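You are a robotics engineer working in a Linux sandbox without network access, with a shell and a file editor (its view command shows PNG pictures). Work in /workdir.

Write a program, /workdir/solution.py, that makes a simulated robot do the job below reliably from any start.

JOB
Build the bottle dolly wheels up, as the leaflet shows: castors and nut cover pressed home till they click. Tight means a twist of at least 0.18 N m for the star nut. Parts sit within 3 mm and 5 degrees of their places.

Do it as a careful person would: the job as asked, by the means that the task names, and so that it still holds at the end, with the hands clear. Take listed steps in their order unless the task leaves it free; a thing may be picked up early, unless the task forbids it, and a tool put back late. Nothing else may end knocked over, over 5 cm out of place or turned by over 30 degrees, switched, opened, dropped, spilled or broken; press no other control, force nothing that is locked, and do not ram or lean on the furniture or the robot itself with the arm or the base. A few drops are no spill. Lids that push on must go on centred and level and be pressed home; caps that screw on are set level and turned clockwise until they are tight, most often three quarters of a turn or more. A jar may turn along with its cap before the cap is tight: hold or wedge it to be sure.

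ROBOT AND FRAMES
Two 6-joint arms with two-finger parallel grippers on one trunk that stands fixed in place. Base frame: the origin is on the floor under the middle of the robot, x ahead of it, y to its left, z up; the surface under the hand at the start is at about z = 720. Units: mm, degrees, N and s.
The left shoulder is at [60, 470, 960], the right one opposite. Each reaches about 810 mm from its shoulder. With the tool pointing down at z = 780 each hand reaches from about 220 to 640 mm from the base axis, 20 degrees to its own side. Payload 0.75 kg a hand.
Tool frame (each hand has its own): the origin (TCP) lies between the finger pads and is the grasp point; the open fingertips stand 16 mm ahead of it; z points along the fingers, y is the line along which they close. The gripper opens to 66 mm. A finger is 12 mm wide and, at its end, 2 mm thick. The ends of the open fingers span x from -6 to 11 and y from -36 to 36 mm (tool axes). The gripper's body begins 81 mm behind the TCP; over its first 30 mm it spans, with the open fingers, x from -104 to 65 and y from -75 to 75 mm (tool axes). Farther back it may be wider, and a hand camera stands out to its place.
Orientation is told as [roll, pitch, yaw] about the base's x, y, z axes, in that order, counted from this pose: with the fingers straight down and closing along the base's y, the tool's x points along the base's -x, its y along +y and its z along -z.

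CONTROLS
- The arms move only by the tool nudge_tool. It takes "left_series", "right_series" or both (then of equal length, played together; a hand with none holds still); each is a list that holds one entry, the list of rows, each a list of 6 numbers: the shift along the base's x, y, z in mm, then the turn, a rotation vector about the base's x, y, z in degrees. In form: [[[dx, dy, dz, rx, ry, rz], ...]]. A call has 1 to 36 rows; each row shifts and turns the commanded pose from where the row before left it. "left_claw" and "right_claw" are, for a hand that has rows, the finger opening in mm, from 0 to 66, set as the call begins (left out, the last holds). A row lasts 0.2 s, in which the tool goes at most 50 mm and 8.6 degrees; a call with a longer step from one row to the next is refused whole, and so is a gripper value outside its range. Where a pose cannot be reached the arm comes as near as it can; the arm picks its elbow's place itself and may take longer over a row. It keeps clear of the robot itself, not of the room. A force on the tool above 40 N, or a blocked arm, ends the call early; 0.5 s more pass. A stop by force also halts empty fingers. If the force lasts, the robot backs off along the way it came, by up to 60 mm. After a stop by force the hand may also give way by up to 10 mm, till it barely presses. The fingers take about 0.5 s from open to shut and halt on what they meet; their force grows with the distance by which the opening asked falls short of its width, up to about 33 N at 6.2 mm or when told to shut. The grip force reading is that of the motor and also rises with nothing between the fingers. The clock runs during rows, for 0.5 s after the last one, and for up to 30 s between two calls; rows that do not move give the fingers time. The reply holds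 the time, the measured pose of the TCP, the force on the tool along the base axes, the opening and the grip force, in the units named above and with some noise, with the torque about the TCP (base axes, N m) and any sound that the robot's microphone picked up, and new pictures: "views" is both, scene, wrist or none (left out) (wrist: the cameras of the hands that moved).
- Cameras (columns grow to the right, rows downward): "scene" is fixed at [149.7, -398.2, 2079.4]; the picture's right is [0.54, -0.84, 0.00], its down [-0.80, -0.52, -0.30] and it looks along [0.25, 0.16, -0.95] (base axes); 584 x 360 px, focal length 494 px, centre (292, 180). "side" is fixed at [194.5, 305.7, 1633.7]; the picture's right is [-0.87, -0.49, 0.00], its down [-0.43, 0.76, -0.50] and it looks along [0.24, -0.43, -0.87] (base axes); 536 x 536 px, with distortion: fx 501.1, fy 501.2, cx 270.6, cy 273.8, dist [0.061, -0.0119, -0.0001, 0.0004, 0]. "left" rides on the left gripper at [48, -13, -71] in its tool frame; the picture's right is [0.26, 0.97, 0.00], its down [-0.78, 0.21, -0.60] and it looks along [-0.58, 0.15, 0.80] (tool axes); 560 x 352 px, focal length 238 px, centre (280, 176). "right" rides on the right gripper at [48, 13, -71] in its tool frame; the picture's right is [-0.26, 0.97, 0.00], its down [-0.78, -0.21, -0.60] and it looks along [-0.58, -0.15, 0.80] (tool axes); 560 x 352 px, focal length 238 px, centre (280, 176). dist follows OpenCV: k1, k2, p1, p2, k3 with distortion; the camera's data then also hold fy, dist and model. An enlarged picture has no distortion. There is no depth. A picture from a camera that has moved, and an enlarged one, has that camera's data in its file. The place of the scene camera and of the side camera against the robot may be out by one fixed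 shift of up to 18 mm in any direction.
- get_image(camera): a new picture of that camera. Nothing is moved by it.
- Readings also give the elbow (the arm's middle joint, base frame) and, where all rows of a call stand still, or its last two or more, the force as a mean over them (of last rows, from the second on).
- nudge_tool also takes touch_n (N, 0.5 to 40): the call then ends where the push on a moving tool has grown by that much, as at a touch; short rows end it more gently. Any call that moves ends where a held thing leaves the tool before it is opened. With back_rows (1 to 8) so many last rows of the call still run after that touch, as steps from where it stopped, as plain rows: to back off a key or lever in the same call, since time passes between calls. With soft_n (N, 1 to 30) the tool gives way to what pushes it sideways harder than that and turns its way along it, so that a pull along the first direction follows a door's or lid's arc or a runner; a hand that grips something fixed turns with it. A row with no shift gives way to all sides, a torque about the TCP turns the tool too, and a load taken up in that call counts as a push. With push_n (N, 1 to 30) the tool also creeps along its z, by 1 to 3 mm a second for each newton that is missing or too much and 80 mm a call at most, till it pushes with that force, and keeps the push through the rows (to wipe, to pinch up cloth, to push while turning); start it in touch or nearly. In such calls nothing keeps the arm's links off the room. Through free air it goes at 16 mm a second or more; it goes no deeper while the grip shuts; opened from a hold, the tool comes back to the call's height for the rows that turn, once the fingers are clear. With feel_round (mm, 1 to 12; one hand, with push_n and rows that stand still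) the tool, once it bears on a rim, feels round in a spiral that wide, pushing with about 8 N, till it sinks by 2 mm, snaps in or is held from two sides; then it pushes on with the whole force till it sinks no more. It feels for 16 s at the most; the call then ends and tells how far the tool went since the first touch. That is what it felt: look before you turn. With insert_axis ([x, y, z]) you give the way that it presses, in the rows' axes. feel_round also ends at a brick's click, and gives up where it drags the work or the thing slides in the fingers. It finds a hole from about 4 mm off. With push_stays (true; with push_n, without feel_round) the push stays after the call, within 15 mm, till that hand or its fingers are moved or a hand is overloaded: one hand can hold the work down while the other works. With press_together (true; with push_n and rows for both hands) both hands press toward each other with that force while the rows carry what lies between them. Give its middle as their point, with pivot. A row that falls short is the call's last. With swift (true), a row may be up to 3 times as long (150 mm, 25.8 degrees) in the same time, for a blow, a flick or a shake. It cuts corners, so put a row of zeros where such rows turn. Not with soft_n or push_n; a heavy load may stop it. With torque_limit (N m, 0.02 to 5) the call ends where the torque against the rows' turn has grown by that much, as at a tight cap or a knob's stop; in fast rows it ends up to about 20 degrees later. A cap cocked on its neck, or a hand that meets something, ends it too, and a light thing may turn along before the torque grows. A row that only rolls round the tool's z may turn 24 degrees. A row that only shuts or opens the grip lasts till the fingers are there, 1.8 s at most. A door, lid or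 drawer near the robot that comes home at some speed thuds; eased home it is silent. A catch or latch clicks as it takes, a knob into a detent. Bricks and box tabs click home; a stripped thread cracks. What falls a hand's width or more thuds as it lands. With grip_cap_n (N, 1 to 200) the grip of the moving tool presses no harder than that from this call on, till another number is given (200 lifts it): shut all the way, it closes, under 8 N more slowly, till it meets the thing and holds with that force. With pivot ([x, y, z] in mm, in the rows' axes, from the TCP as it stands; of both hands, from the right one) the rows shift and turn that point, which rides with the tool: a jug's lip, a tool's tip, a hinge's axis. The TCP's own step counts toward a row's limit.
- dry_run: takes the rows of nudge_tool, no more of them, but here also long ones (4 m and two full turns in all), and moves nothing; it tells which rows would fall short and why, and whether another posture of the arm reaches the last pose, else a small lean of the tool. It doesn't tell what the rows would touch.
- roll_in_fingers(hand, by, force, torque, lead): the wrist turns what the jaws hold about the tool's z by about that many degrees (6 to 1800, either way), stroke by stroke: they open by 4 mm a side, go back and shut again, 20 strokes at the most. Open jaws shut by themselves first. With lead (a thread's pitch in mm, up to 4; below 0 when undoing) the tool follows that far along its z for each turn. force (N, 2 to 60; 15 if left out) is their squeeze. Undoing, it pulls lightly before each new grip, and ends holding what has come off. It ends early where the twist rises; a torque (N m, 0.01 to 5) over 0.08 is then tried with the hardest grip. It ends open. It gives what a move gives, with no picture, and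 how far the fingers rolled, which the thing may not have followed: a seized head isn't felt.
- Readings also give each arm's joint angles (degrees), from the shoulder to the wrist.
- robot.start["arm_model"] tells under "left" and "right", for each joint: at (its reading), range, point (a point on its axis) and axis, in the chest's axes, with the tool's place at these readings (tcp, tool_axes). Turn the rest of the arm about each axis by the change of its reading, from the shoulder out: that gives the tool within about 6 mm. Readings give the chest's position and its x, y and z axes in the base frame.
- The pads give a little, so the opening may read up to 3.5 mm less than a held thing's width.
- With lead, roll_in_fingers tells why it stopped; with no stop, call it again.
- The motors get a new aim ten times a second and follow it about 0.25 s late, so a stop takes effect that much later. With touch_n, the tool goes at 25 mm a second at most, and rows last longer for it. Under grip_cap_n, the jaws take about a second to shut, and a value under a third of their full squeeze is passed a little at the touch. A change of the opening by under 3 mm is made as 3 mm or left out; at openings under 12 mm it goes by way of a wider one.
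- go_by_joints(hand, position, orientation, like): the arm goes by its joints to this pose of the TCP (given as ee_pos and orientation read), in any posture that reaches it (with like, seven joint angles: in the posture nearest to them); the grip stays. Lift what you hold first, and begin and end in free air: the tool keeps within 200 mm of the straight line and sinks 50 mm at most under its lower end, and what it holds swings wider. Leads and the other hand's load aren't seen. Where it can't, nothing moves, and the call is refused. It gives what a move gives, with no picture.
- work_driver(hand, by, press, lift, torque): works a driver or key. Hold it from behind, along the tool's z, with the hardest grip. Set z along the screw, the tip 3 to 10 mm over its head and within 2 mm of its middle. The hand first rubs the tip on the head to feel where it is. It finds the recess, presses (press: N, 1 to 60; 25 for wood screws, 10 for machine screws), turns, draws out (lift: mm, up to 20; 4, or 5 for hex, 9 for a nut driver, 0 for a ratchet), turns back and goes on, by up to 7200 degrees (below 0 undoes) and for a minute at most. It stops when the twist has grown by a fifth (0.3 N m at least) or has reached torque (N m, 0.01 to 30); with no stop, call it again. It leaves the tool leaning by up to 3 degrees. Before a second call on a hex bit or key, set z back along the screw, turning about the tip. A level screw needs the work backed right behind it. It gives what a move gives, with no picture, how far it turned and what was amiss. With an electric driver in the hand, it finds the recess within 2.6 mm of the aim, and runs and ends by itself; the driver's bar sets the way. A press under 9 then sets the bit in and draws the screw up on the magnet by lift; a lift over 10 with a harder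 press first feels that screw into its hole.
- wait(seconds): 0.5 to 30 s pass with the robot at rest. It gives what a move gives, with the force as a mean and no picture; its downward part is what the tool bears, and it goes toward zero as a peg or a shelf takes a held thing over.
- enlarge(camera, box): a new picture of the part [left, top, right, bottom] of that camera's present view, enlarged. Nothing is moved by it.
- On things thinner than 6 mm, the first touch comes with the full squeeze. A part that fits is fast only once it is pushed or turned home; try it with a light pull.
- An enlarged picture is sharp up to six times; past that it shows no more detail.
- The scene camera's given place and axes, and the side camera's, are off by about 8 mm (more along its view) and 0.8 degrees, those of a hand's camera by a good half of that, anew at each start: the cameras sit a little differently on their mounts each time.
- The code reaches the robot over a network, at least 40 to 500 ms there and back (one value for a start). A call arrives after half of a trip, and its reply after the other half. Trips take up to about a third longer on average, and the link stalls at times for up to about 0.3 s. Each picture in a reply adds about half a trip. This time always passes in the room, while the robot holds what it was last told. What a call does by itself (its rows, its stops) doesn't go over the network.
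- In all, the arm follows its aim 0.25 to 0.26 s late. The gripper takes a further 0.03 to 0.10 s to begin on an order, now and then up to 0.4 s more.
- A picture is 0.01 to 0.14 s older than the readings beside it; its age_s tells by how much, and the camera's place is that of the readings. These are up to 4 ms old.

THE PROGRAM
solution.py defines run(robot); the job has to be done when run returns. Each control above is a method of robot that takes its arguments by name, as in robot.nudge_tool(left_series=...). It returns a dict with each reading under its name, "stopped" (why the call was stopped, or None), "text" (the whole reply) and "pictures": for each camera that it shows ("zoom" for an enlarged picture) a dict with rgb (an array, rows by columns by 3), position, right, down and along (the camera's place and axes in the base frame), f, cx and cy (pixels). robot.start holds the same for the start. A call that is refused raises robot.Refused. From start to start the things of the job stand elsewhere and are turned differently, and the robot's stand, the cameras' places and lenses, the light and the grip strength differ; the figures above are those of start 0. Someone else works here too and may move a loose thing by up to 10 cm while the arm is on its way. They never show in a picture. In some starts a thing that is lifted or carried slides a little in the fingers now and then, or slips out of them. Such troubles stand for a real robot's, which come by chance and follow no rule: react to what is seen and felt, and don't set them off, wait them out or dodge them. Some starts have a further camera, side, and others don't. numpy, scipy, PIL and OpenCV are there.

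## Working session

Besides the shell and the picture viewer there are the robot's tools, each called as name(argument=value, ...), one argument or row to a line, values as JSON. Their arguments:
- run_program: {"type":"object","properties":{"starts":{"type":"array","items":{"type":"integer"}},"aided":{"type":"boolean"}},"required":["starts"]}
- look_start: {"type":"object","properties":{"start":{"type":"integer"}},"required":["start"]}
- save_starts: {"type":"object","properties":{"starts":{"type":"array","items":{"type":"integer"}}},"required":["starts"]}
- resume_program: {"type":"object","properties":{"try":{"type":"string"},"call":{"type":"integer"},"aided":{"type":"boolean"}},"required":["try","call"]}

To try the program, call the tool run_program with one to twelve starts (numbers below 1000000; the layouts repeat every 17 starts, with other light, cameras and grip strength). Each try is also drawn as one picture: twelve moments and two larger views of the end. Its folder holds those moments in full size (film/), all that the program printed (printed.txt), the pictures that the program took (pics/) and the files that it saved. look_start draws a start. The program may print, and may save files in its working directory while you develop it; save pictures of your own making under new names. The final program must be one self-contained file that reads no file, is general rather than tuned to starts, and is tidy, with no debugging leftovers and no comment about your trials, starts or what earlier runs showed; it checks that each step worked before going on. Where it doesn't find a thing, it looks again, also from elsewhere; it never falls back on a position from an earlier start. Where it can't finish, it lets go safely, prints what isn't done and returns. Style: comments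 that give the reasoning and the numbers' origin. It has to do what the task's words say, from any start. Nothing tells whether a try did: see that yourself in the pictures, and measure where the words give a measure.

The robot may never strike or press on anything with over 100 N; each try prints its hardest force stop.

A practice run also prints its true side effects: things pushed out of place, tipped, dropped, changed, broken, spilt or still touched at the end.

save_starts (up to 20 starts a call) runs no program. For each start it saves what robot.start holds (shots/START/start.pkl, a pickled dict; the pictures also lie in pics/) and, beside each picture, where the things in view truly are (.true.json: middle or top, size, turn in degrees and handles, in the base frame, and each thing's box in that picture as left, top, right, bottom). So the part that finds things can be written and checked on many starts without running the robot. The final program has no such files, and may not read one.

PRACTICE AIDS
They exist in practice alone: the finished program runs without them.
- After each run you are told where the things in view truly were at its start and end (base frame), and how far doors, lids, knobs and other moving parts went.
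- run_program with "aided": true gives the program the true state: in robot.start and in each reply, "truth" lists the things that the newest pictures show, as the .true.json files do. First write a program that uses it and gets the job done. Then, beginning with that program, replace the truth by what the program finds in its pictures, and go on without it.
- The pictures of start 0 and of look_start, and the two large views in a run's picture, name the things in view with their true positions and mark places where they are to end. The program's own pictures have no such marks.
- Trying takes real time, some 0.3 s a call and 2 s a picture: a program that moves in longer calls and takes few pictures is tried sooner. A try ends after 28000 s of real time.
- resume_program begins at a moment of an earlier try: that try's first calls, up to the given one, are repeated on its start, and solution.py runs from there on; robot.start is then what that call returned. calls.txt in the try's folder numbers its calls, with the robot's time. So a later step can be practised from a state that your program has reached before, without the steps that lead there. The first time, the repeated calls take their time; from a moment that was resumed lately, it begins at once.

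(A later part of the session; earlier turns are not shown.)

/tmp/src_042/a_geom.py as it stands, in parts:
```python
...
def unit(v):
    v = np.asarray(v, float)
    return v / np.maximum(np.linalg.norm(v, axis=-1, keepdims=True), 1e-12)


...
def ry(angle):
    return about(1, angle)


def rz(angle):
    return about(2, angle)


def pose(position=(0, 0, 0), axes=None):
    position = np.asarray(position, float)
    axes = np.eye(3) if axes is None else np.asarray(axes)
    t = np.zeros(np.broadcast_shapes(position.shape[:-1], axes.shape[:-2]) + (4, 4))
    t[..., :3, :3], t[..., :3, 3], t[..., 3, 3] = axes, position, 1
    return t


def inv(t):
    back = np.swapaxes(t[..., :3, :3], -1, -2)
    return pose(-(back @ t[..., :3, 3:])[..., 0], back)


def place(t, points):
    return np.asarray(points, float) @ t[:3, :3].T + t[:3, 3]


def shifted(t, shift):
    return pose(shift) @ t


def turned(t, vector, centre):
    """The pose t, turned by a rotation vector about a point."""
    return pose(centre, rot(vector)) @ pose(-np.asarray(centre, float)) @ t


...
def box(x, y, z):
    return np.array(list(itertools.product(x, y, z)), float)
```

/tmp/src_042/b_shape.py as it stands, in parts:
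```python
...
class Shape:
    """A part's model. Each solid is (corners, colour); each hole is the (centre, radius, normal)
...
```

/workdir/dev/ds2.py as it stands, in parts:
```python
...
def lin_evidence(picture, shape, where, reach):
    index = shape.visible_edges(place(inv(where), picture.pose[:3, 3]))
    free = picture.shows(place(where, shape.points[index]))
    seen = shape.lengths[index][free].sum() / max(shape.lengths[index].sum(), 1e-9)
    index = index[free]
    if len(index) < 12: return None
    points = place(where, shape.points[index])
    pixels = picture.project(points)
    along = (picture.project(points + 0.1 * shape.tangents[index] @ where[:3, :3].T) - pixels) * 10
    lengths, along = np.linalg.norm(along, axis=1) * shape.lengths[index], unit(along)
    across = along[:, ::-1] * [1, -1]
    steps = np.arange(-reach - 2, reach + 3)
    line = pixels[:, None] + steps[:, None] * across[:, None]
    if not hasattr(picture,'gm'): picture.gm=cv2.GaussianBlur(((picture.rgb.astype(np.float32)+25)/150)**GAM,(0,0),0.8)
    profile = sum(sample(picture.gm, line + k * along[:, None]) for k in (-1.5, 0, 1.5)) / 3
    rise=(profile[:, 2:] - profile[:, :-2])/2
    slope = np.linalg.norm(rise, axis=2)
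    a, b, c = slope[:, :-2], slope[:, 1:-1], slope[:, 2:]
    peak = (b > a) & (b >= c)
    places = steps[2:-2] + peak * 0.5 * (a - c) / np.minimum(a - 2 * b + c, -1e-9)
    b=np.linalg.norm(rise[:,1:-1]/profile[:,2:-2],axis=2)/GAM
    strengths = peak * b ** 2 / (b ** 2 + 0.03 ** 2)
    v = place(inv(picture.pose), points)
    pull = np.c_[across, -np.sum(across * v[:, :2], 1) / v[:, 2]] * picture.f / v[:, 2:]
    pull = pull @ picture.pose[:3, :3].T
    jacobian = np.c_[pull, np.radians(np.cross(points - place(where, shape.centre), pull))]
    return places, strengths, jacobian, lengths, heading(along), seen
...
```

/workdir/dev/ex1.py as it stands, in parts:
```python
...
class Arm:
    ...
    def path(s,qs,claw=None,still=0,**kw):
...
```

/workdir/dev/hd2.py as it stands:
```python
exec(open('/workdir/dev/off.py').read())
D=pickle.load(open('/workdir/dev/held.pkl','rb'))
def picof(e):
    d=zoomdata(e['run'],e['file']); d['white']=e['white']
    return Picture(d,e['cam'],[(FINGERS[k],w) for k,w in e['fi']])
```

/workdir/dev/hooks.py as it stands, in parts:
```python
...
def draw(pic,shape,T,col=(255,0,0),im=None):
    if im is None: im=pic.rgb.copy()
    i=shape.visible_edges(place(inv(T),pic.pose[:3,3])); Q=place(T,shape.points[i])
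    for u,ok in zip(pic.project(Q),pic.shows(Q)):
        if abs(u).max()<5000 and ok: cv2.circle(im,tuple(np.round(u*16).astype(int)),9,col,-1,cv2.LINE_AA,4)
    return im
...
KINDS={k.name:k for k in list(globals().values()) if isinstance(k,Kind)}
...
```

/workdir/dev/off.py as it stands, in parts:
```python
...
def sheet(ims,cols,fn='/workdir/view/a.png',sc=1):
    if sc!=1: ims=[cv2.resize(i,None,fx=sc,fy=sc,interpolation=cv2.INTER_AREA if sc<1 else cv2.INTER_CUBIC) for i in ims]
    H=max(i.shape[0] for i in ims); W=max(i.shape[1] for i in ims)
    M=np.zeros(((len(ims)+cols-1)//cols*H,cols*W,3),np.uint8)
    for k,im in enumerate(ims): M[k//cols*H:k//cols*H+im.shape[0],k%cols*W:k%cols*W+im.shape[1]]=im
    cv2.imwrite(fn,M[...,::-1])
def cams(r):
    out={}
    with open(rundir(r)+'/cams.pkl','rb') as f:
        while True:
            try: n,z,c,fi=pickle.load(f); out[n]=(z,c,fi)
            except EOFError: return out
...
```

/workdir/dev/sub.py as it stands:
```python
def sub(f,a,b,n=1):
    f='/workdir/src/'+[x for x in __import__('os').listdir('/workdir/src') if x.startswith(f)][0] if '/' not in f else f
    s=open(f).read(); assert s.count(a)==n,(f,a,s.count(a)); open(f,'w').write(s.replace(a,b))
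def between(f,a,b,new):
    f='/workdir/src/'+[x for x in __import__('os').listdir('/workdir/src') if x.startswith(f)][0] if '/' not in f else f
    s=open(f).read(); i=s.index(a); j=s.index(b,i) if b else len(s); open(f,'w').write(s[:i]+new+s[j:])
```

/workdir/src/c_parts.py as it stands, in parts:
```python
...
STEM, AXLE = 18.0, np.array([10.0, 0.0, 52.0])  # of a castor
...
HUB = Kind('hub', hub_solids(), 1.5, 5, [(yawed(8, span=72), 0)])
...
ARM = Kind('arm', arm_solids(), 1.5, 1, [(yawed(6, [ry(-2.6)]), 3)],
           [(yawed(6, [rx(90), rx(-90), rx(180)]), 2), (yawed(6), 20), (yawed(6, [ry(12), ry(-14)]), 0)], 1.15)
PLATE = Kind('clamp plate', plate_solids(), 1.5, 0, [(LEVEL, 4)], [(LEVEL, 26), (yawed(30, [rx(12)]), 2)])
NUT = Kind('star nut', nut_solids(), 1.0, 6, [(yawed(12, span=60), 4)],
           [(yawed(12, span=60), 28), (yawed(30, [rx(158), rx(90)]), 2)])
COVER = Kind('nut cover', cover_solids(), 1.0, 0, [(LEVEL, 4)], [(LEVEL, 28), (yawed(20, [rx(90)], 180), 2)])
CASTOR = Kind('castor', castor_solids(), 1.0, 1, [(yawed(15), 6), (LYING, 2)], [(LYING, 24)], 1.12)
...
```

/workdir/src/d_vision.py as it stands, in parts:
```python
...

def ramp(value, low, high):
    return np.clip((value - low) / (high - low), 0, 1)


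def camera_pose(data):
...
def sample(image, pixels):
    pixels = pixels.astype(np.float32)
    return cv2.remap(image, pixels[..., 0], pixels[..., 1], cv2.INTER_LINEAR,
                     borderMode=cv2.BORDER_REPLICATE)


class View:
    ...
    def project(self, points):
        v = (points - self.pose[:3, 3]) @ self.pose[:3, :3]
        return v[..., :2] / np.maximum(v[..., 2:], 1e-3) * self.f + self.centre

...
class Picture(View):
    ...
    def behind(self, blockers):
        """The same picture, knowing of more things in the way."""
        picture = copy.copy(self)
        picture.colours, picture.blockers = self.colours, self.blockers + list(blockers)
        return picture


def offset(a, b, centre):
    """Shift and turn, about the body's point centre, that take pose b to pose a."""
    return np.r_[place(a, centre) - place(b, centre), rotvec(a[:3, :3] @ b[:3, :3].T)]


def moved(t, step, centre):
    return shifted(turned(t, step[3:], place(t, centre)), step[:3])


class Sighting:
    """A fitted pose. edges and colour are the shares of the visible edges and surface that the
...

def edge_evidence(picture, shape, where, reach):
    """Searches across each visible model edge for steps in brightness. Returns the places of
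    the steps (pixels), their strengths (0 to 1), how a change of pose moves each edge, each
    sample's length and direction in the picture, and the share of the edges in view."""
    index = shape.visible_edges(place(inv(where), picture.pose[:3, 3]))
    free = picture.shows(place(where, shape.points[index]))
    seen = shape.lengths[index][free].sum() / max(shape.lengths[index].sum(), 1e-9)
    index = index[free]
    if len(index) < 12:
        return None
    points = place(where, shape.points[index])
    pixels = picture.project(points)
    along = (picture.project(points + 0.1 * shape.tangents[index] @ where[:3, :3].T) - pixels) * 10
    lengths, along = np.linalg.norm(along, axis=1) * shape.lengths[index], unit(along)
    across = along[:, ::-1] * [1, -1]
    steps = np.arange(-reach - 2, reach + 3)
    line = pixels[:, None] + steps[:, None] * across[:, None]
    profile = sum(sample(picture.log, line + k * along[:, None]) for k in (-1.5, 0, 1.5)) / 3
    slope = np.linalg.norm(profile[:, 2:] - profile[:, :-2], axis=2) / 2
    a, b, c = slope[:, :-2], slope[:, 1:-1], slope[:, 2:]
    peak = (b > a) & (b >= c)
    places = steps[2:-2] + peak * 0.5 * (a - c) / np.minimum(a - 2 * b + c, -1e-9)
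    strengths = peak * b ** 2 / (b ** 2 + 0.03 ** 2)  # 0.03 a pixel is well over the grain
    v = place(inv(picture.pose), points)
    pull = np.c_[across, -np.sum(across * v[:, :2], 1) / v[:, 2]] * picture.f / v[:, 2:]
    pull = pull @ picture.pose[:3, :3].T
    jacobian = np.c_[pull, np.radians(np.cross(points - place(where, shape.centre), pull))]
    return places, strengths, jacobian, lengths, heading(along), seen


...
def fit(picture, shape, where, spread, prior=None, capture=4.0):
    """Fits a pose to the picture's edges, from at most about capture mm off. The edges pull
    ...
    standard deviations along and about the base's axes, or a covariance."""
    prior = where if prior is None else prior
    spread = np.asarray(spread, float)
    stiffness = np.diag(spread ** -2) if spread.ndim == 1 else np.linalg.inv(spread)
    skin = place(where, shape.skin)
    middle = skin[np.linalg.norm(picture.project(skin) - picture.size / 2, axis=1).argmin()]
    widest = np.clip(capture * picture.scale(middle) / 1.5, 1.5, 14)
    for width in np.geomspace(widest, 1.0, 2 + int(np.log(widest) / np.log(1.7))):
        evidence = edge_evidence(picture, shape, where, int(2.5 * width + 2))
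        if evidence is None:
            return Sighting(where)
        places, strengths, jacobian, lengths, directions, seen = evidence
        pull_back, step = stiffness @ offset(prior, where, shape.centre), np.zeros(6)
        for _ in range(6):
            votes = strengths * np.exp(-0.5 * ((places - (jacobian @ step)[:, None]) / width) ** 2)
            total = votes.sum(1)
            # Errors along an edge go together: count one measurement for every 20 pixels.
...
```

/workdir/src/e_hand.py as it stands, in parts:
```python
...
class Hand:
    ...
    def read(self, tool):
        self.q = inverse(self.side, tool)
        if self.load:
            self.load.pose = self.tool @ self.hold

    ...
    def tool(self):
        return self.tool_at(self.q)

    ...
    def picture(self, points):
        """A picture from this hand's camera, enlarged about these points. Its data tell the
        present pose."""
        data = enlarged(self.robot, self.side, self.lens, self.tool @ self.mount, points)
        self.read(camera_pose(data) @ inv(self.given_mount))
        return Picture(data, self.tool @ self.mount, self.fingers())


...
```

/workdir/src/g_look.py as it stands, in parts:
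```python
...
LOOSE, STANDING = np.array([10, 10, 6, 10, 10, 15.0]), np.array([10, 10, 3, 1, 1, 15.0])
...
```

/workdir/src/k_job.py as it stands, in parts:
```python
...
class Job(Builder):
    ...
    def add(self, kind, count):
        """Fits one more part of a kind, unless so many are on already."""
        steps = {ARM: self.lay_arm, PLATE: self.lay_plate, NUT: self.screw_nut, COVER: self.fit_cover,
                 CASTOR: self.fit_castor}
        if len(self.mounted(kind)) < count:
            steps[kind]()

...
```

View /workdir/view/a.png

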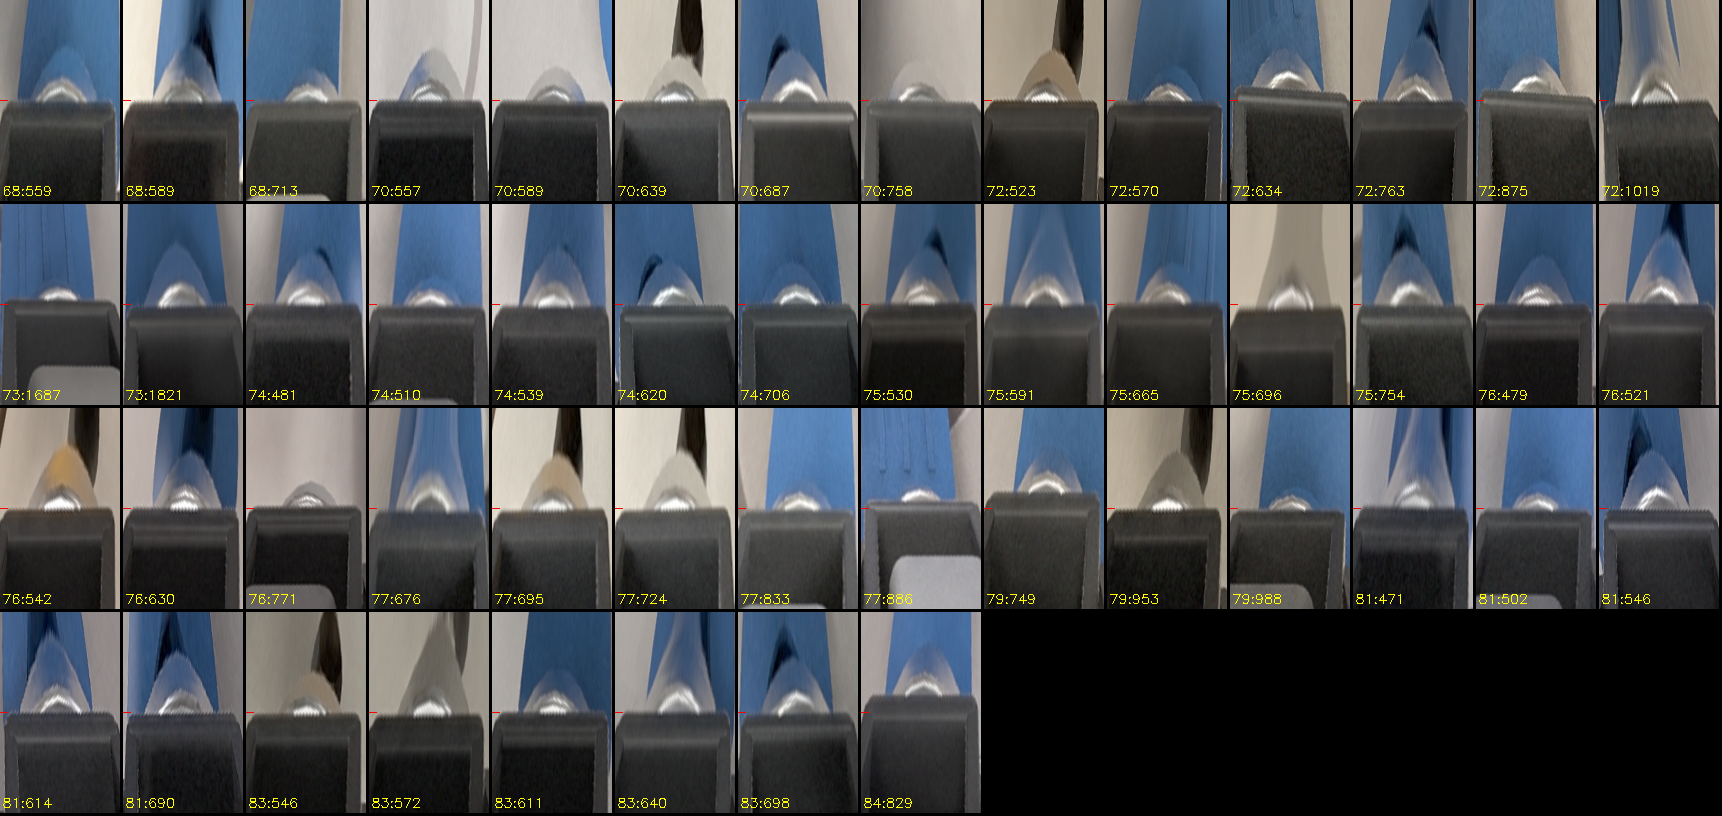

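```bash
cd /workdir; cat > /tmp/q.py <<'EOF'
exec(open('/workdir/dev/hd2.py').read())
WHEEL=Shape([s for s in CASTOR.model[0] if s[1] in('tyre','yellow')],spacing=1.0)
FORK=Shape([s for s in CASTOR.model[0] if s[1]=='dark'],spacing=2.0)
def fork_turn(picture, where):
    turns=np.arange(-30,30.1,0.2); edge=box((-12,),np.arange(-12,13),(25,))
    poses=where@pose(AXLE,ry(turns))@pose(-AXLE)
    light=sample(picture.smooth,picture.project(edge@np.swapaxes(poses[:,:3,:3],1,2)+poses[:,None,:3,3])).max(2)
    light=np.minimum(light,2.6*np.percentile(light,30)).mean(1)
    rise=np.convolve(light,np.r_[[1]*10,0,[-1]*10],'valid')/10
    k=rise.argmax(); return turns[10+k],rise[k]/np.percentile(light,30)
def est(p,tool,hold,mode):
    best=Sighting(pose())
    for step in [(0,0,0),(-3,0,4),(3,0,-4)]:
        g=tool@shifted(hold,step)
        s=fit(p.behind([(FORK,g)]),WHEEL,g,(3,3,3,2,2,2),capture=4)
        if s.score>best.score: best=s
    w=best.pose
    for _ in range(mode):
        t,c=fork_turn(p,w); w=w@turned(pose(),(0,t,0),AXLE)
        s=fit(p,CASTOR.shape,w,(2,2,2,2,2,2),capture=0); w=s.pose
    t2,c=fork_turn(p,w)
    return s,best,t2,c
t0=time.time(); R=[]
for s in D:
    if len(s)<3 or s[0]['tilt']>15 and len(s)<10: continue
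    s=[e for e in s[:24]]
    k0=next((k for k,e in enumerate(s) if e['tilt']<6),None)
    if k0 is None: continue
    hold=inv(s[k0]['tool'])@s[k0]['old']; rows=[]
    for e in s[k0:]:
        p=picof(e); f,wh,t2,c=est(p,e['tool'],hold,2); hold=inv(e['tool'])@f.pose
        tip=hold[:3,3]; rows.append([*tip,*place(hold,AXLE),np.degrees(np.arctan2(hold[0,2],-hold[2,2])),f.edges,wh.edges,t2,c]); e['new']=f.pose
    rows=np.array(rows); R.append(rows); d=np.abs(np.diff(rows,axis=0))
    print(s[0]['run'][-2:],s[0]['n'],s[0]['side'][0],len(rows),'tip',rows[0,:3].round(1),'med d',np.median(d[:,:3],0).round(1),'max d',d[:,:3].max(0).round(1),'e %.2f wh %.2f t2 %.1f..%.1f c %.1f'%(rows[:,7].min(),rows[:,8].min(),rows[:,9].min(),rows[:,9].max(),rows[:,10].min()))
print(time.time()-t0)
EOF
python3 /tmp/q.py
```

```text
68 545 r 5 tip [ 3.9  0.2 43. ] med d [0.4 0.1 0. ] max d [0.6 0.1 0.1] e 0.68 wh 0.88 t2 -1.4..-0.2 c 0.7
68 576 r 5 tip [ 3.   0.2 41.6] med d [1.3 0.6 0.5] max d [3.  0.7 1.1] e 0.50 wh 0.61 t2 -1.2..0.6 c 0.8
68 610 r 23 tip [ 0.1  0.5 40.5] med d [0.2 0.2 2. ] max d [5.3 0.9 3.3] e 0.58 wh 0.69 t2 -1.2..-0.2 c 0.5
70 555 r 5 tip [ 2.5 -0.2 42.5] med d [0.3 0.4 0. ] max d [8.  0.9 1. ] e 0.65 wh 0.86 t2 -1.0..-0.0 c 0.8
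70 587 r 6 tip [-1.  -0.1 43.6] med d [0.2 0.1 0.1] max d [0.4 0.1 0.1] e 0.69 wh 0.89 t2 -1.0..-0.4 c 0.9
70 639 r 4 tip [ 4.9 -0.5 41.6] med d [0.3 1.3 0.2] max d [9.6 1.8 1.1] e 0.55 wh 0.68 t2 -1.2..-0.2 c 0.7
70 681 l 3 tip [ 1.6  0.4 43.7] med d [0.1 0.1 0. ] max d [0.1 0.1 0. ] e 0.64 wh 0.85 t2 -1.0..-0.6 c 0.9
70 758 l 5 tip [ 3.8  0.7 42.5] med d [0.1 0.  0. ] max d [0.1 0.1 0.1] e 0.69 wh 0.91 t2 -1.0..-0.8 c 0.6
72 523 r 5 tip [ 2.9  0.7 42.7] med d [0. 0. 0.] max d [0.2 0.  0.1] e 0.73 wh 0.91 t2 -1.2..-0.6 c 0.7
72 556 r 4 tip [ 1.1  0.4 42.8] med d [0.1 0.  0. ] max d [0.6 0.1 0. ] e 0.69 wh 0.94 t2 -0.8..-0.2 c 1.2
72 601 l 18 tip [-1.2  0.8 44. ] med d [1.4 0.9 0.8] max d [14.5  2.2  2.7] e 0.45 wh 0.55 t2 -1.8..-0.0 c 0.1
72 720 r 13 tip [ 6.   0.7 43.4] med d [0. 0. 0.] max d [1.6 0.2 2.7] e 0.72 wh 0.96 t2 -1.2..-0.8 c 0.7
72 799 l 24 tip [ 2.1  1.5 46.1] med d [0.5 0.5 0.7] max d [2.8 2.3 2. ] e 0.48 wh 0.58 t2 -0.6..1.0 c 0.6
72 1014 l 3 tip [ 7.6 -1.8 45.3] med d [1.2 1.8 0.7] max d [1.4 3.2 0.9] e 0.50 wh 0.55 t2 -0.4..-0.2 c 1.3
73 1573 l 24 tip [-0.5  0.2 43.9] med d [0.1 0.  0. ] max d [0.3 0.1 0.1] e 0.70 wh 0.87 t2 -0.2..0.4 c 0.8
73 1812 l 3 tip [ 9.8  0.9 43.1] med d [0.1 0.1 0.1] max d [0.1 0.1 0.1] e 0.71 wh 0.91 t2 -1.2..-1.0 c 0.9
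74 469 r 5 tip [ 4.  -0.5 43.1] med d [0.2 0.2 0. ] max d [8.4 0.6 1.2] e 0.62 wh 0.84 t2 -1.2..0.2 c 0.6
74 500 r 5 tip [ 0.5 -0.6 43.6] med d [0.5 0.1 0.1] max d [0.9 0.1 0.1] e 0.67 wh 0.81 t2 -0.6..0.2 c 1.1
74 531 r 4 tip [ 7.4 -0.3 42.1] med d [0. 0. 0.] max d [0.1 0.1 0.1] e 0.69 wh 0.88 t2 -1.4..-1.2 c 0.9
74 614 l 3 tip [ 3.4 -0.  43.1] med d [0. 0. 0.] max d [0. 0. 0.] e 0.75 wh 0.95 t2 -0.8..-0.6 c 0.8
74 692 l 4 tip [ 3.3  0.8 42.4] med d [0.2 0.  0. ] max d [0.3 0.2 0. ] e 0.68 wh 0.92 t2 -0.6..-0.0 c 1.0
75 522 r 8 tip [ 4.6 -0.3 43.6] med d [0.1 0.  0. ] max d [8.1 0.2 0.9] e 0.63 wh 0.87 t2 -1.2..-0.0 c 0.6
75 572 r 6 tip [ 5.8 -0.3 47.4] med d [1.  0.1 0.3] max d [7.4 0.1 5.9] e 0.65 wh 0.90 t2 -1.2..-0.0 c 0.5
75 608 r 13 tip [ 5.2  0.  42.4] med d [0.2 0.1 0.1] max d [2.3 0.2 0.4] e 0.66 wh 0.83 t2 -1.4..-0.2 c 0.6
75 696 r 6 tip [11.  -0.  40.9] med d [0.1 0.  0. ] max d [0.1 0.1 0.1] e 0.68 wh 0.82 t2 -1.4..-1.2 c 1.1
75 747 l 5 tip [-2.   1.  48.3] med d [0.2 0.1 0. ] max d [2.1 0.1 1. ] e 0.53 wh 0.59 t2 -0.4..-0.2 c 0.8
76 464 r 5 tip [-2.6 -0.2 43.4] med d [0.2 0.  0. ] max d [1.1 0.3 0. ] e 0.64 wh 0.90 t2 -1.0..-0.4 c 0.7
76 513 r 4 tip [12.   0.1 41.6] med d [0.6 0.2 0.1] max d [0.7 0.2 0.1] e 0.67 wh 0.89 t2 -1.4..-0.6 c 0.8
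76 542 r 4 tip [ 0.3 -0.4 47.2] med d [1.1 0.1 0.4] max d [7.2 0.4 1.5] e 0.60 wh 0.81 t2 -1.4..-0.2 c 0.6
76 586 r 14 tip [ 0.3 -0.2 44.1] med d [0.2 0.1 0. ] max d [0.6 0.3 0.1] e 0.63 wh 0.91 t2 -1.2..-0.2 c 0.8
76 675 r 23 tip [-3.7 -0.1 42.6] med d [0.1 0.  0. ] max d [0.3 0.1 0.1] e 0.72 wh 0.86 t2 -0.2..0.2 c 0.9
77 664 r 2 tip [19.7  0.7 37.6] med d [0.9 1.2 0.4] max d [0.9 1.2 0.4] e 0.59 wh 0.66 t2 -1.0..-0.2 c 0.9
77 695 r 4 tip [ 8.5 -0.1 41.7] med d [0.6 0.2 0.2] max d [7.9 1.2 1.8] e 0.59 wh 0.80 t2 -1.2..-0.0 c 0.7
77 724 r 4 tip [ 7.5 -0.2 43. ] med d [0.2 0.8 0.2] max d [6.3 0.9 1.6] e 0.60 wh 0.76 t2 -1.4..-0.0 c 0.6
77 769 r 21 tip [ 0.6 -0.  42. ] med d [0.2 0.  0. ] max d [0.5 0.1 0.1] e 0.68 wh 0.90 t2 -0.8..0.2 c 0.8
77 872 l 24 tip [-8.1  0.5 45.7] med d [0.5 0.2 0.2] max d [3.9 2.9 1.4] e 0.45 wh 0.57 t2 -0.2..1.2 c 0.3
79 516 r 24 tip [-3.5  0.2 43.6] med d [0.1 0.  0. ] max d [5.4 0.1 0.8] e 0.69 wh 0.93 t2 -1.8..-0.0 c 0.7
79 953 r 4 tip [-3.1  0.5 43.7] med d [0.1 0.1 0. ] max d [0.9 0.2 0. ] e 0.65 wh 0.91 t2 -0.2..-0.0 c 0.8
79 982 r 4 tip [-3.5  0.5 43.4] med d [0. 0. 0.] max d [0.  0.1 0. ] e 0.72 wh 0.93 t2 -0.8..-0.4 c 0.9
81 464 r 5 tip [ 8.2 -0.3 42.1] med d [0.1 0.1 0.1] max d [0.2 0.1 0.1] e 0.69 wh 0.91 t2 -1.2..-0.8 c 1.4
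81 495 r 5 tip [-5.5 -0.2 42.9] med d [1.1 0.3 0.1] max d [2.  0.4 2.5] e 0.57 wh 0.59 t2 -1.2..0.4 c 1.1
81 540 l 3 tip [ 1.2 -0.1 43.5] med d [0.  0.3 0. ] max d [0.  0.3 0. ] e 0.73 wh 0.74 t2 -0.8..-0.6 c 0.8
81 610 l 3 tip [ 6.3 -0.3 43.2] med d [0.1 0.1 0. ] max d [0.2 0.1 0. ] e 0.71 wh 0.94 t2 -0.6..-0.6 c 0.9
81 685 l 3 tip [ 0.5  1.3 44.6] med d [0.  0.1 0. ] max d [0.1 0.1 0. ] e 0.72 wh 0.91 t2 -1.2..-1.2 c 0.6
83 546 r 4 tip [-2.  -0.2 43.7] med d [0.3 0.1 0. ] max d [6.6 0.2 0.7] e 0.64 wh 0.90 t2 -1.0..-0.2 c 0.7
83 572 r 4 tip [ 5.   0.4 39.3] med d [0.6 0.1 0.1] max d [0.7 0.2 0.2] e 0.66 wh 0.90 t2 -1.4..-0.2 c 0.8
83 599 r 5 tip [ 5.7  0.2 43. ] med d [0.4 0.1 0.1] max d [5.3 0.4 4.3] e 0.63 wh 0.88 t2 -1.8..-0.4 c 0.5
83 631 r 4 tip [ 5.7  0.2 39.4] med d [0.1 0.  0. ] max d [0.1 0.1 0.1] e 0.67 wh 0.86 t2 -1.6..-1.0 c 1.1
83 690 l 3 tip [-7.4  0.8 43.8] med d [3.4 0.2 0.4] max d [6.8 0.3 0.8] e 0.65 wh 0.85 t2 -1.0..0.2 c 0.8
84 661 r 24 tip [ 3.  -0.1 43.4] med d [0.1 0.  0. ] max d [0.6 0.2 0.1] e 0.67 wh 0.87 t2 -1.2..-0.2 c 0.7
38.86758875846863
```

```bash
cd /workdir; python3 - <<'EOF'
s=open('/tmp/q.py').read(); open('/workdir/dev/hd3.py','w').write(s[:s.index('t0=time.time()')])
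EOF
cat > /tmp/q2.py <<'EOF'
exec(open('/workdir/dev/hd3.py').read())
ims=[]
for r,n,cnt in (('70',555,2),('74',469,2),('72',601,3),('68',576,2),('77',872,1),('75',747,1),('72',1014,1)):
    s=next(s for s in D if s[0]['run'].endswith(r) and s[0]['n']==n); k0=next((k for k,e in enumerate(s) if e['tilt']<6),None)
    hold=inv(s[k0]['tool'])@s[k0]['old']
    for e in s[k0:k0+cnt]:
        p=picof(e); f,wh,t2,c=est(p,e['tool'],hold,2); hold=inv(e['tool'])@f.pose
        im=draw(p,CASTOR.shape,f.pose); im=cv2.resize(im,(840,528))[:,200:640].copy(); cv2.putText(im,'%s:%d e%.2f w%.2f'%(r,e['n'],f.edges,wh.edges),(2,20),0,0.7,(255,255,0),2); ims.append(im)
sheet(ims,4)
EOF
python3 /tmp/q2.py
```

```text
(no output)
```

View /workdir/view/a.png

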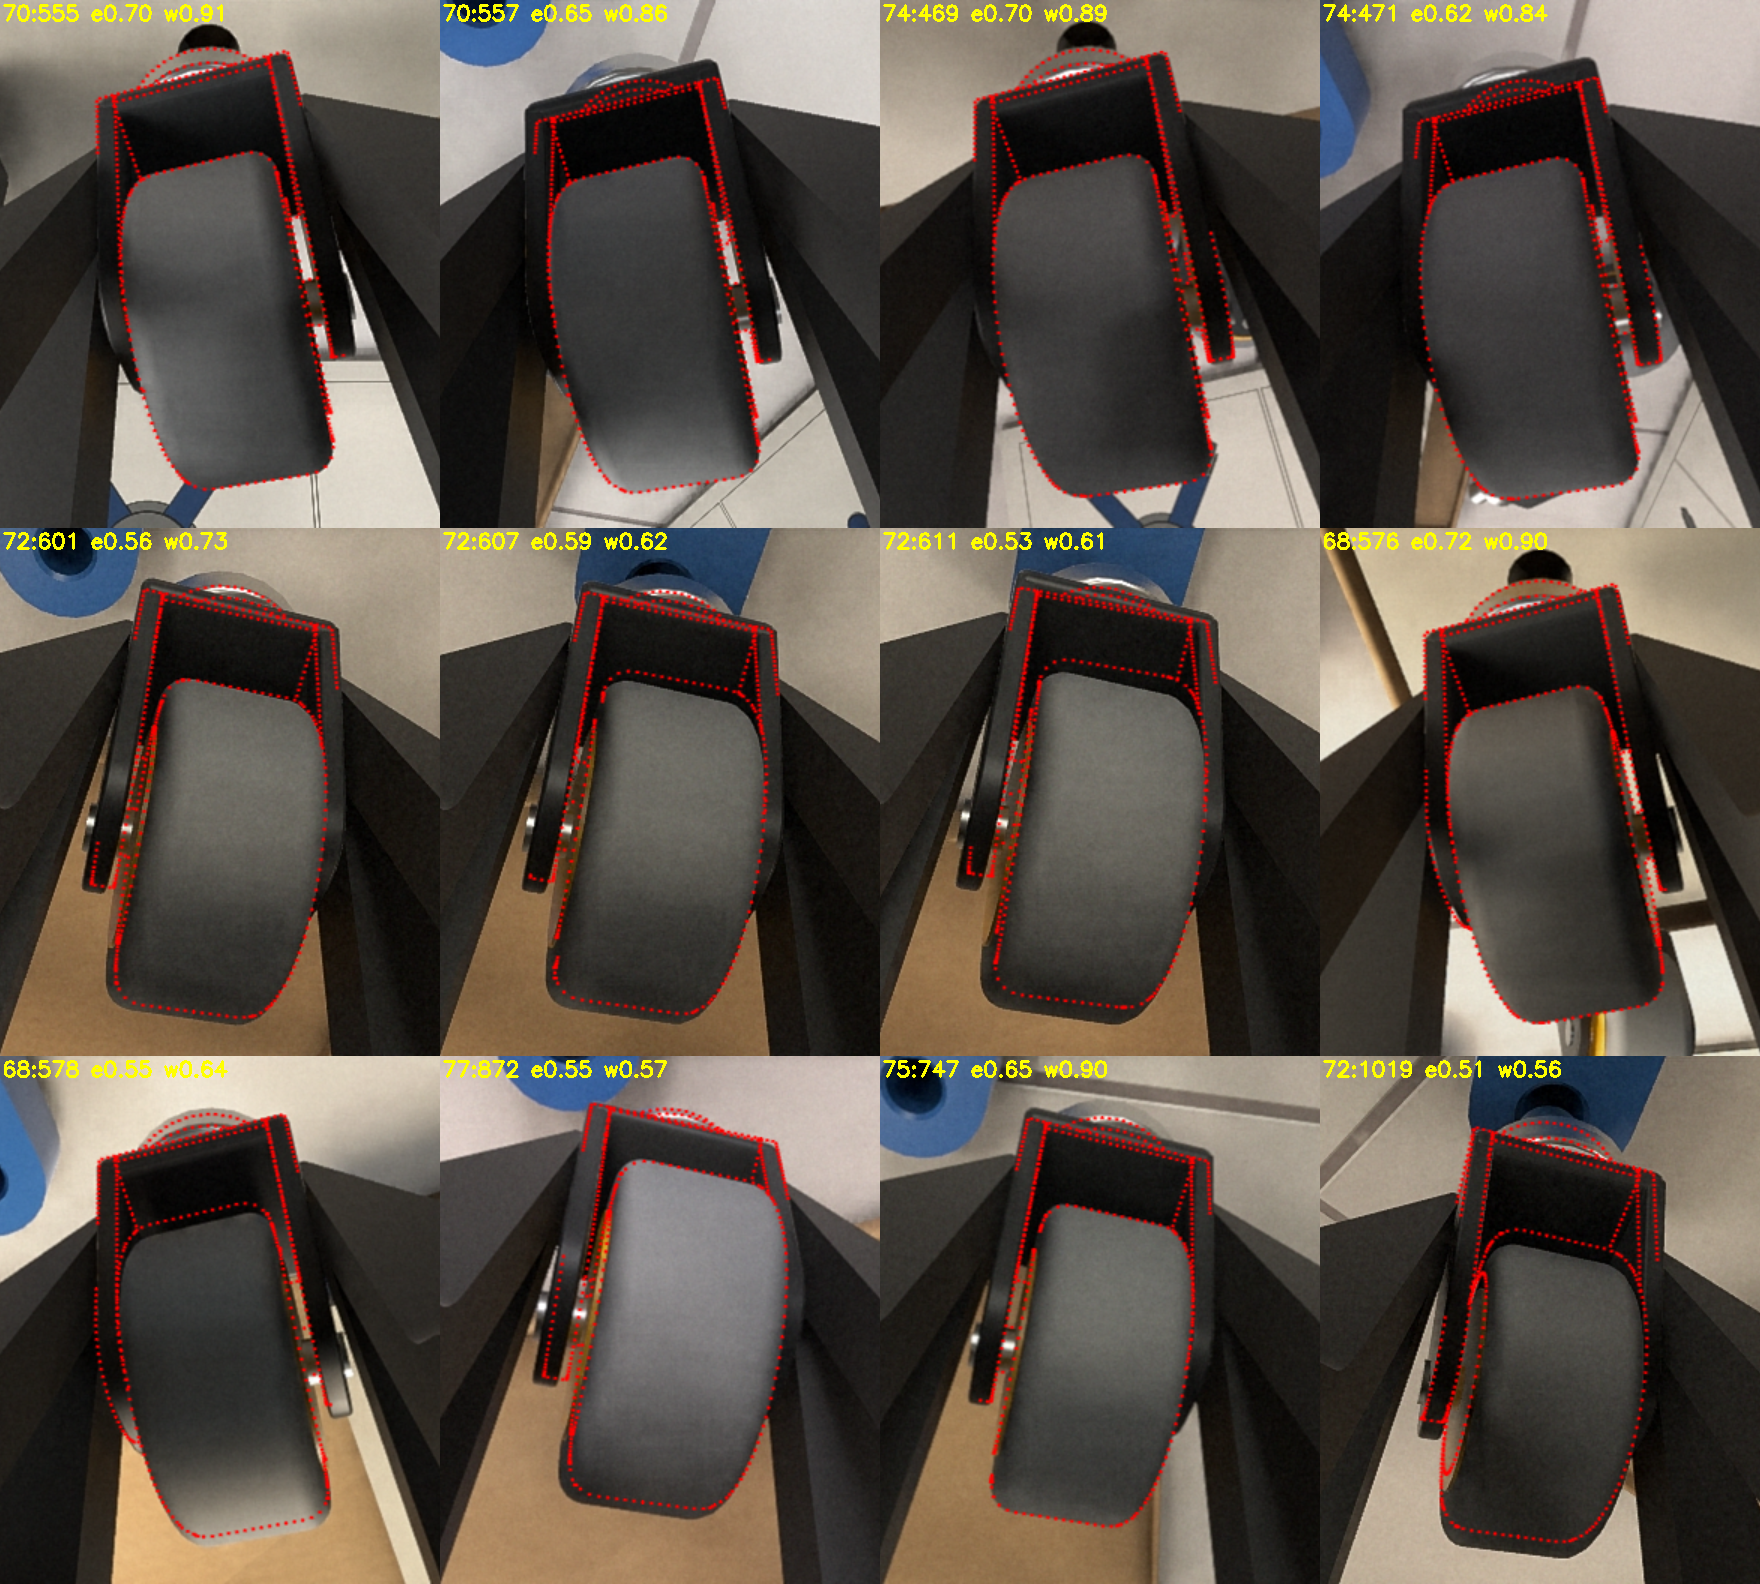

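```bash
cd /workdir; cat > /tmp/q2.py <<'EOF'
exec(open('/workdir/dev/hd3.py').read())
seen=set()
for s in D:
    e=s[-1]; key=(e['run'],e['side'])
    if key in seen or e['tilt']>6: continue
    seen.add(key); p=picof(e)
    pl,st,j,l,d,se=edge_evidence(p,WHEEL,e['old'],35)
    g=np.linalg.norm(p.log[:,2:]-p.log[:,:-2],axis=2)/2
    print(key,p.rgb.shape,'white',e['white'],'median slope %.3f'%np.median(g),'sum of strengths %.2f max %.2f  second-level %.2f'%(np.median(st.sum(1)),np.median(st.max(1)),np.median(st[st>0])))
EOF
python3 /tmp/q2.py
```

```text
('046_start68', 'right') (352, 560, 3) white [110.09 108.63 102.57] median slope 0.011 sum of strengths 6.96 max 1.00  second-level 0.36
('046_start70', 'right') (352, 560, 3) white [113.81 116.45 117.79] median slope 0.013 sum of strengths 7.18 max 1.00  second-level 0.40
('046_start70', 'left') (352, 560, 3) white [99.09 97.89 95.06] median slope 0.008 sum of strengths 4.46 max 1.00  second-level 0.15
('046_start72', 'right') (352, 560, 3) white [106.34 103.34  97.12] median slope 0.006 sum of strengths 6.62 max 1.00  second-level 0.53
('046_start72', 'left') (352, 560, 3) white [92.26 88.45 81.26] median slope 0.018 sum of strengths 8.08 max 1.00  second-level 0.53
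('046_start73', 'left') (352, 560, 3) white [92.11 92.8  94.78] median slope 0.006 sum of strengths 4.62 max 1.00  second-level 0.17
('046_start74', 'right') (352, 560, 3) white [113.61 112.92 114.29] median slope 0.013 sum of strengths 7.18 max 1.00  second-level 0.37
('046_start74', 'left') (352, 560, 3) white [92.39 97.44 99.65] median slope 0.009 sum of strengths 5.53 max 1.00  second-level 0.30
('046_start75', 'right') (352, 560, 3) white [106.77 103.88  99.64] median slope 0.007 sum of strengths 4.53 max 0.99  second-level 0.16
('046_start75', 'left') (352, 560, 3) white [94.65 92.98 86.91] median slope 0.016 sum of strengths 6.90 max 0.99  second-level 0.30
('046_start76', 'right') (352, 560, 3) white [103.25  99.9   99.79] median slope 0.008 sum of strengths 5.51 max 1.00  second-level 0.26
('046_start77', 'right') (352, 560, 3) white [125.06 125.28 125.52] median slope 0.012 sum of strengths 7.29 max 1.00  second-level 0.37
('046_start79', 'right') (352, 560, 3) white [107.41 104.78  99.91] median slope 0.013 sum of strengths 7.88 max 1.00  second-level 0.49
('046_start81', 'right') (352, 560, 3) white [103.7  105.12 110.6 ] median slope 0.013 sum of strengths 7.94 max 1.00  second-level 0.44
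('046_start81', 'left') (352, 560, 3) white [95.15 94.64 97.53] median slope 0.012 sum of strengths 6.80 max 1.00  second-level 0.36
('046_start83', 'right') (352, 560, 3) white [95.17 95.92 96.73] median slope 0.009 sum of strengths 5.62 max 0.99  second-level 0.25
('046_start83', 'left') (352, 560, 3) white [101.56 103.28 103.06] median slope 0.012 sum of strengths 6.36 max 1.00  second-level 0.27
('046_start84', 'right') (352, 560, 3) white [102.85 101.86 106.87] median slope 0.009 sum of strengths 5.92 max 1.00  second-level 0.26
```

```bash
cd /workdir; cat > /tmp/p.py <<'EOF'
exec(open('/workdir/dev/sub.py').read())
sub('d_',"def edge_evidence(picture, shape, where, reach):\n    \"\"\"Searches across each visible model edge for steps in brightness. Returns the places of",
 "def edge_evidence(picture, shape, where, width):\n    \"\"\"Searches a band along each visible model edge for steps in brightness. Returns the places of")
sub('d_',"    steps = np.arange(-reach - 2, reach + 3)\n","    reach = int(2.5 * width + 4)\n    steps = np.arange(-reach, reach + 1)\n")
sub('d_',"""    strengths = peak * b ** 2 / (b ** 2 + 0.03 ** 2)  # 0.03 a pixel is well over the grain
""","""    # 0.03 a pixel is over the grain; but the wider the band, the more grains would outvote an edge.
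    strengths = peak * b ** 2 / (b ** 2 + 0.03 ** 2 * width ** PW)
""")
sub('d_',"edge_evidence(picture, shape, where, int(2.5 * width + 2))","edge_evidence(picture, shape, where, width)")
sub('d_',"def ramp(","PW = 1\n\n\ndef ramp(")
EOF
python3 /tmp/p.py; sed -i 's/light=np.minimum(light,2.6\*np.percentile(light,30)).mean(1)/light=np.minimum(light,1.1*picture.white.max()).mean(1)/' dev/hd3.py
cat > /tmp/q.py <<'EOF'
exec(open('/workdir/dev/hd3.py').read())
g=np.random.default_rng(0)
S=[e for s in D for e in [e for e in s if e['tilt']<6][:3:2]]
P=[picof(e) for e in S]
PW=1
ref=[]
for e,p in zip(S,P):
    h=inv(e['tool'])@e['old']
    for _ in range(2): h=inv(e['tool'])@est(p,e['tool'],h,2)[0].pose
    ref.append(e['tool']@h)
steps=[np.r_[unit(g.normal(size=3)*[1,.2,1])*4,g.normal(size=3)*[1,3,1]] for e in S]
for PW in (0,0.5,1,1.5,2):
    ok=[];ok2=[]
    for e,p,r,st in zip(S,P,ref,steps):
        gs=e['tool']@moved(inv(e['tool'])@r,st,AXLE)
        f=fit(p.behind([(FORK,gs)]),WHEEL,gs,(3,3,3,2,2,2),capture=4); ok.append(np.linalg.norm(offset(f.pose,r,AXLE)[:3])<1)
        f=fit(p,CASTOR.shape,gs,(3,3,3,4,4,4),capture=4); ok2.append([np.linalg.norm(offset(f.pose,r,c)[:3])<1 for c in (AXLE,np.zeros(3))])
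    print(PW,len(ok),np.mean(ok),np.mean(ok2,0))
EOF
python3 /tmp/q.py; cat dev/ds2.py | head -40
```

```text
0 100 0.66 [0.86 0.34]
0.5 100 0.86 [0.99 0.5 ]
1 100 0.95 [0.99 0.67]
1.5 100 0.97 [1.   0.77]
2 100 0.98 [1.   0.85]
exec(open('/workdir/dev/off.py').read())
D=pickle.load(open('/tmp/ds1.pkl','rb'))
_ee=edge_evidence
def lin_evidence(picture, shape, where, reach):
    index = shape.visible_edges(place(inv(where), picture.pose[:3, 3]))
    free = picture.shows(place(where, shape.points[index]))
    seen = shape.lengths[index][free].sum() / max(shape.lengths[index].sum(), 1e-9)
    index = index[free]
    if len(index) < 12: return None
    points = place(where, shape.points[index])
    pixels = picture.project(points)
    along = (picture.project(points + 0.1 * shape.tangents[index] @ where[:3, :3].T) - pixels) * 10
    lengths, along = np.linalg.norm(along, axis=1) * shape.lengths[index], unit(along)
    across = along[:, ::-1] * [1, -1]
    steps = np.arange(-reach - 2, reach + 3)
    line = pixels[:, None] + steps[:, None] * across[:, None]
    if not hasattr(picture,'gm'): picture.gm=cv2.GaussianBlur(((picture.rgb.astype(np.float32)+25)/150)**GAM,(0,0),0.8)
    profile = sum(sample(picture.gm, line + k * along[:, None]) for k in (-1.5, 0, 1.5)) / 3
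    rise=(profile[:, 2:] - profile[:, :-2])/2
    slope = np.linalg.norm(rise, axis=2)
    a, b, c = slope[:, :-2], slope[:, 1:-1], slope[:, 2:]
    peak = (b > a) & (b >= c)
    places = steps[2:-2] + peak * 0.5 * (a - c) / np.minimum(a - 2 * b + c, -1e-9)
    b=np.linalg.norm(rise[:,1:-1]/profile[:,2:-2],axis=2)/GAM
    strengths = peak * b ** 2 / (b ** 2 + 0.03 ** 2)
    v = place(inv(picture.pose), points)
    pull = np.c_[across, -np.sum(across * v[:, :2], 1) / v[:, 2]] * picture.f / v[:, 2:]
    pull = pull @ picture.pose[:3, :3].T
    jacobian = np.c_[pull, np.radians(np.cross(points - place(where, shape.centre), pull))]
    return places, strengths, jacobian, lengths, heading(along), seen
def pic(p,white):
    data,c,fi=p; return Picture(dict(data,white=white),c,[(FINGERS[k],w) for k,w in fi])
def at(shape,rec,R=np.eye(3)):
    A=rz(rec[2])@R; return pose(rec[1]-A@shape.centre,A)
def one(o,arm_shape=None,hub_shape=None):
    A=arm_shape or ARM.shape; Hs=hub_shape or HUB.shape
    pa,ph=pic(o['arm'][0],o['white']),pic(o['hub'][0],o['white'])
    a=at(ARM.shape,o['arm'][1]); h=at(HUB.shape,o['hub'][1])
    k=min(range(5),key=lambda k:abs(wrap(o['hub'][1][2]+72*k-o['arm'][1][2])))
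    seat=pose(axes=rz(72*k))@pose([ARM_RADIUS,0,0])
```

```bash
cd /workdir; cat > /tmp/q.py <<'EOF'
exec(open('/workdir/dev/hd2.py').read())
import re
g=np.random.default_rng(0); E={}
for d in sorted(glob.glob('/workdir/runs/046_*')):
    r=os.path.basename(d); C=cams(r); z0=min(v[0] for v in C.values())-1
    F=sorted(glob.glob(d+'/pics/*_zoom.json'),key=lambda f:int(os.path.basename(f).split('_')[0]))
    for l in open(d+'/dev.log'):
        m=re.match(r'\[(\d+) \d+\] fit#(\d+) (\w+) e(\S+) w\S+ c\S+ s(\S+) \[(.*)\] yaw (\S+) tilt (\S+) px/mm (\S+)',l)
        if not m or int(m[1]) not in C or float(m[4])<0.65 or float(m[8])>3.5 or float(m[5])<0.5: continue
        K={'hub':HUB,'t_hub':HUB,'arm':ARM,'plate':PLATE,'nut':NUT,'cover':COVER,'castor':CASTOR}.get(m[3])
        if not K: continue
        z,c,fi=C[int(m[1])]; R=rz(float(m[7]))
        E.setdefault((K.name,'scene' if c[2,3]>1500 else 'near' if float(m[9])>4 else 'far'),[]).append(dict(run=r,file=int(os.path.basename(F[len(F)-len(C)+z-z0-1]).split('_')[0]),cam=c,fi=fi,white=None,old=pose(np.array(m[6].split(),float)-R@K.shape.centre,R)))
for (name,rng),L_ in sorted(E.items()):
    K=KINDS[name]; S=[L_[i] for i in g.permutation(len(L_))[:40]]; P=[picof(e) for e in S]; PW=0
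    sp=STANDING*[1,1,.1,.05,.05,1] if rng=='scene' else (3,3,3,4,4,4)
    ref=[fit(p,K.shape,e['old'],sp,capture=1.5).pose for e,p in zip(S,P)]
    steps=[np.r_[unit(g.normal(size=3)*[1,1,.5*(rng!='scene')])*4,g.normal(size=3)*[2*(rng!='scene'),2*(rng!='scene'),2]] for e in S]; out=[]
    for PW in (0,1,1.5,2):
        out.append([np.mean([np.linalg.norm(offset(fit(p,K.shape,moved(r,st*k,K.shape.centre),sp).pose,r,K.shape.centre)[:3])<1.2 for p,r,st in zip(P,ref,steps)]) for k in (0,1,1.6)])
    print(name,rng,len(S),*np.round(out,2))
EOF
time python3 /tmp/q.py
```

```text
arm far 40 [1.   0.75 0.18] [0.98 0.82 0.45] [0.95 0.85 0.55] [0.95 0.9  0.55]
arm scene 40 [1.   0.98 0.45] [1.  1.  0.6] [1.   1.   0.65] [1.   1.   0.68]
castor far 40 [0.98 0.92 0.7 ] [0.98 0.98 0.82] [0.98 0.98 0.82] [0.95 0.95 0.75]
castor near 40 [0.92 0.8  0.38] [0.92 0.85 0.68] [0.92 0.85 0.72] [0.9  0.85 0.7 ]
castor scene 39 [1. 1. 1.] [1. 1. 1.] [1. 1. 1.] [1. 1. 1.]
clamp plate far 40 [1.   0.98 0.9 ] [1.   0.98 0.95] [1.   1.   0.95] [1.   1.   0.95]
clamp plate scene 12 [1. 1. 1.] [1. 1. 1.] [1. 1. 1.] [1. 1. 1.]
hub far 40 [1.   1.   0.75] [1.   1.   0.95] [1.   1.   0.95] [1.   1.   0.98]
hub scene 40 [1. 1. 1.] [1. 1. 1.] [1. 1. 1.] [1. 1. 1.]
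nut cover far 6 [1.   0.83 0.67] [1.   0.83 0.67] [1.   0.67 0.67] [1.   0.83 0.67]
nut cover near 40 [0.98 0.72 0.42] [0.95 0.92 0.65] [0.9  0.78 0.7 ] [0.88 0.78 0.72]
nut cover scene 12 [1.   1.   0.92] [1. 1. 1.] [1. 1. 1.] [1. 1. 1.]
star nut far 40 [1.   1.   0.95] [1. 1. 1.] [1. 1. 1.] [1. 1. 1.]
star nut near 40 [1.   0.95 0.72] [1.   1.   0.98] [1. 1. 1.] [1. 1. 1.]
star nut scene 8 [1. 1. 1.] [1. 1. 1.] [1. 1. 1.] [1. 1. 1.]
real	2m31.836s
user	3m24.345s
sys	0m0.471s
```

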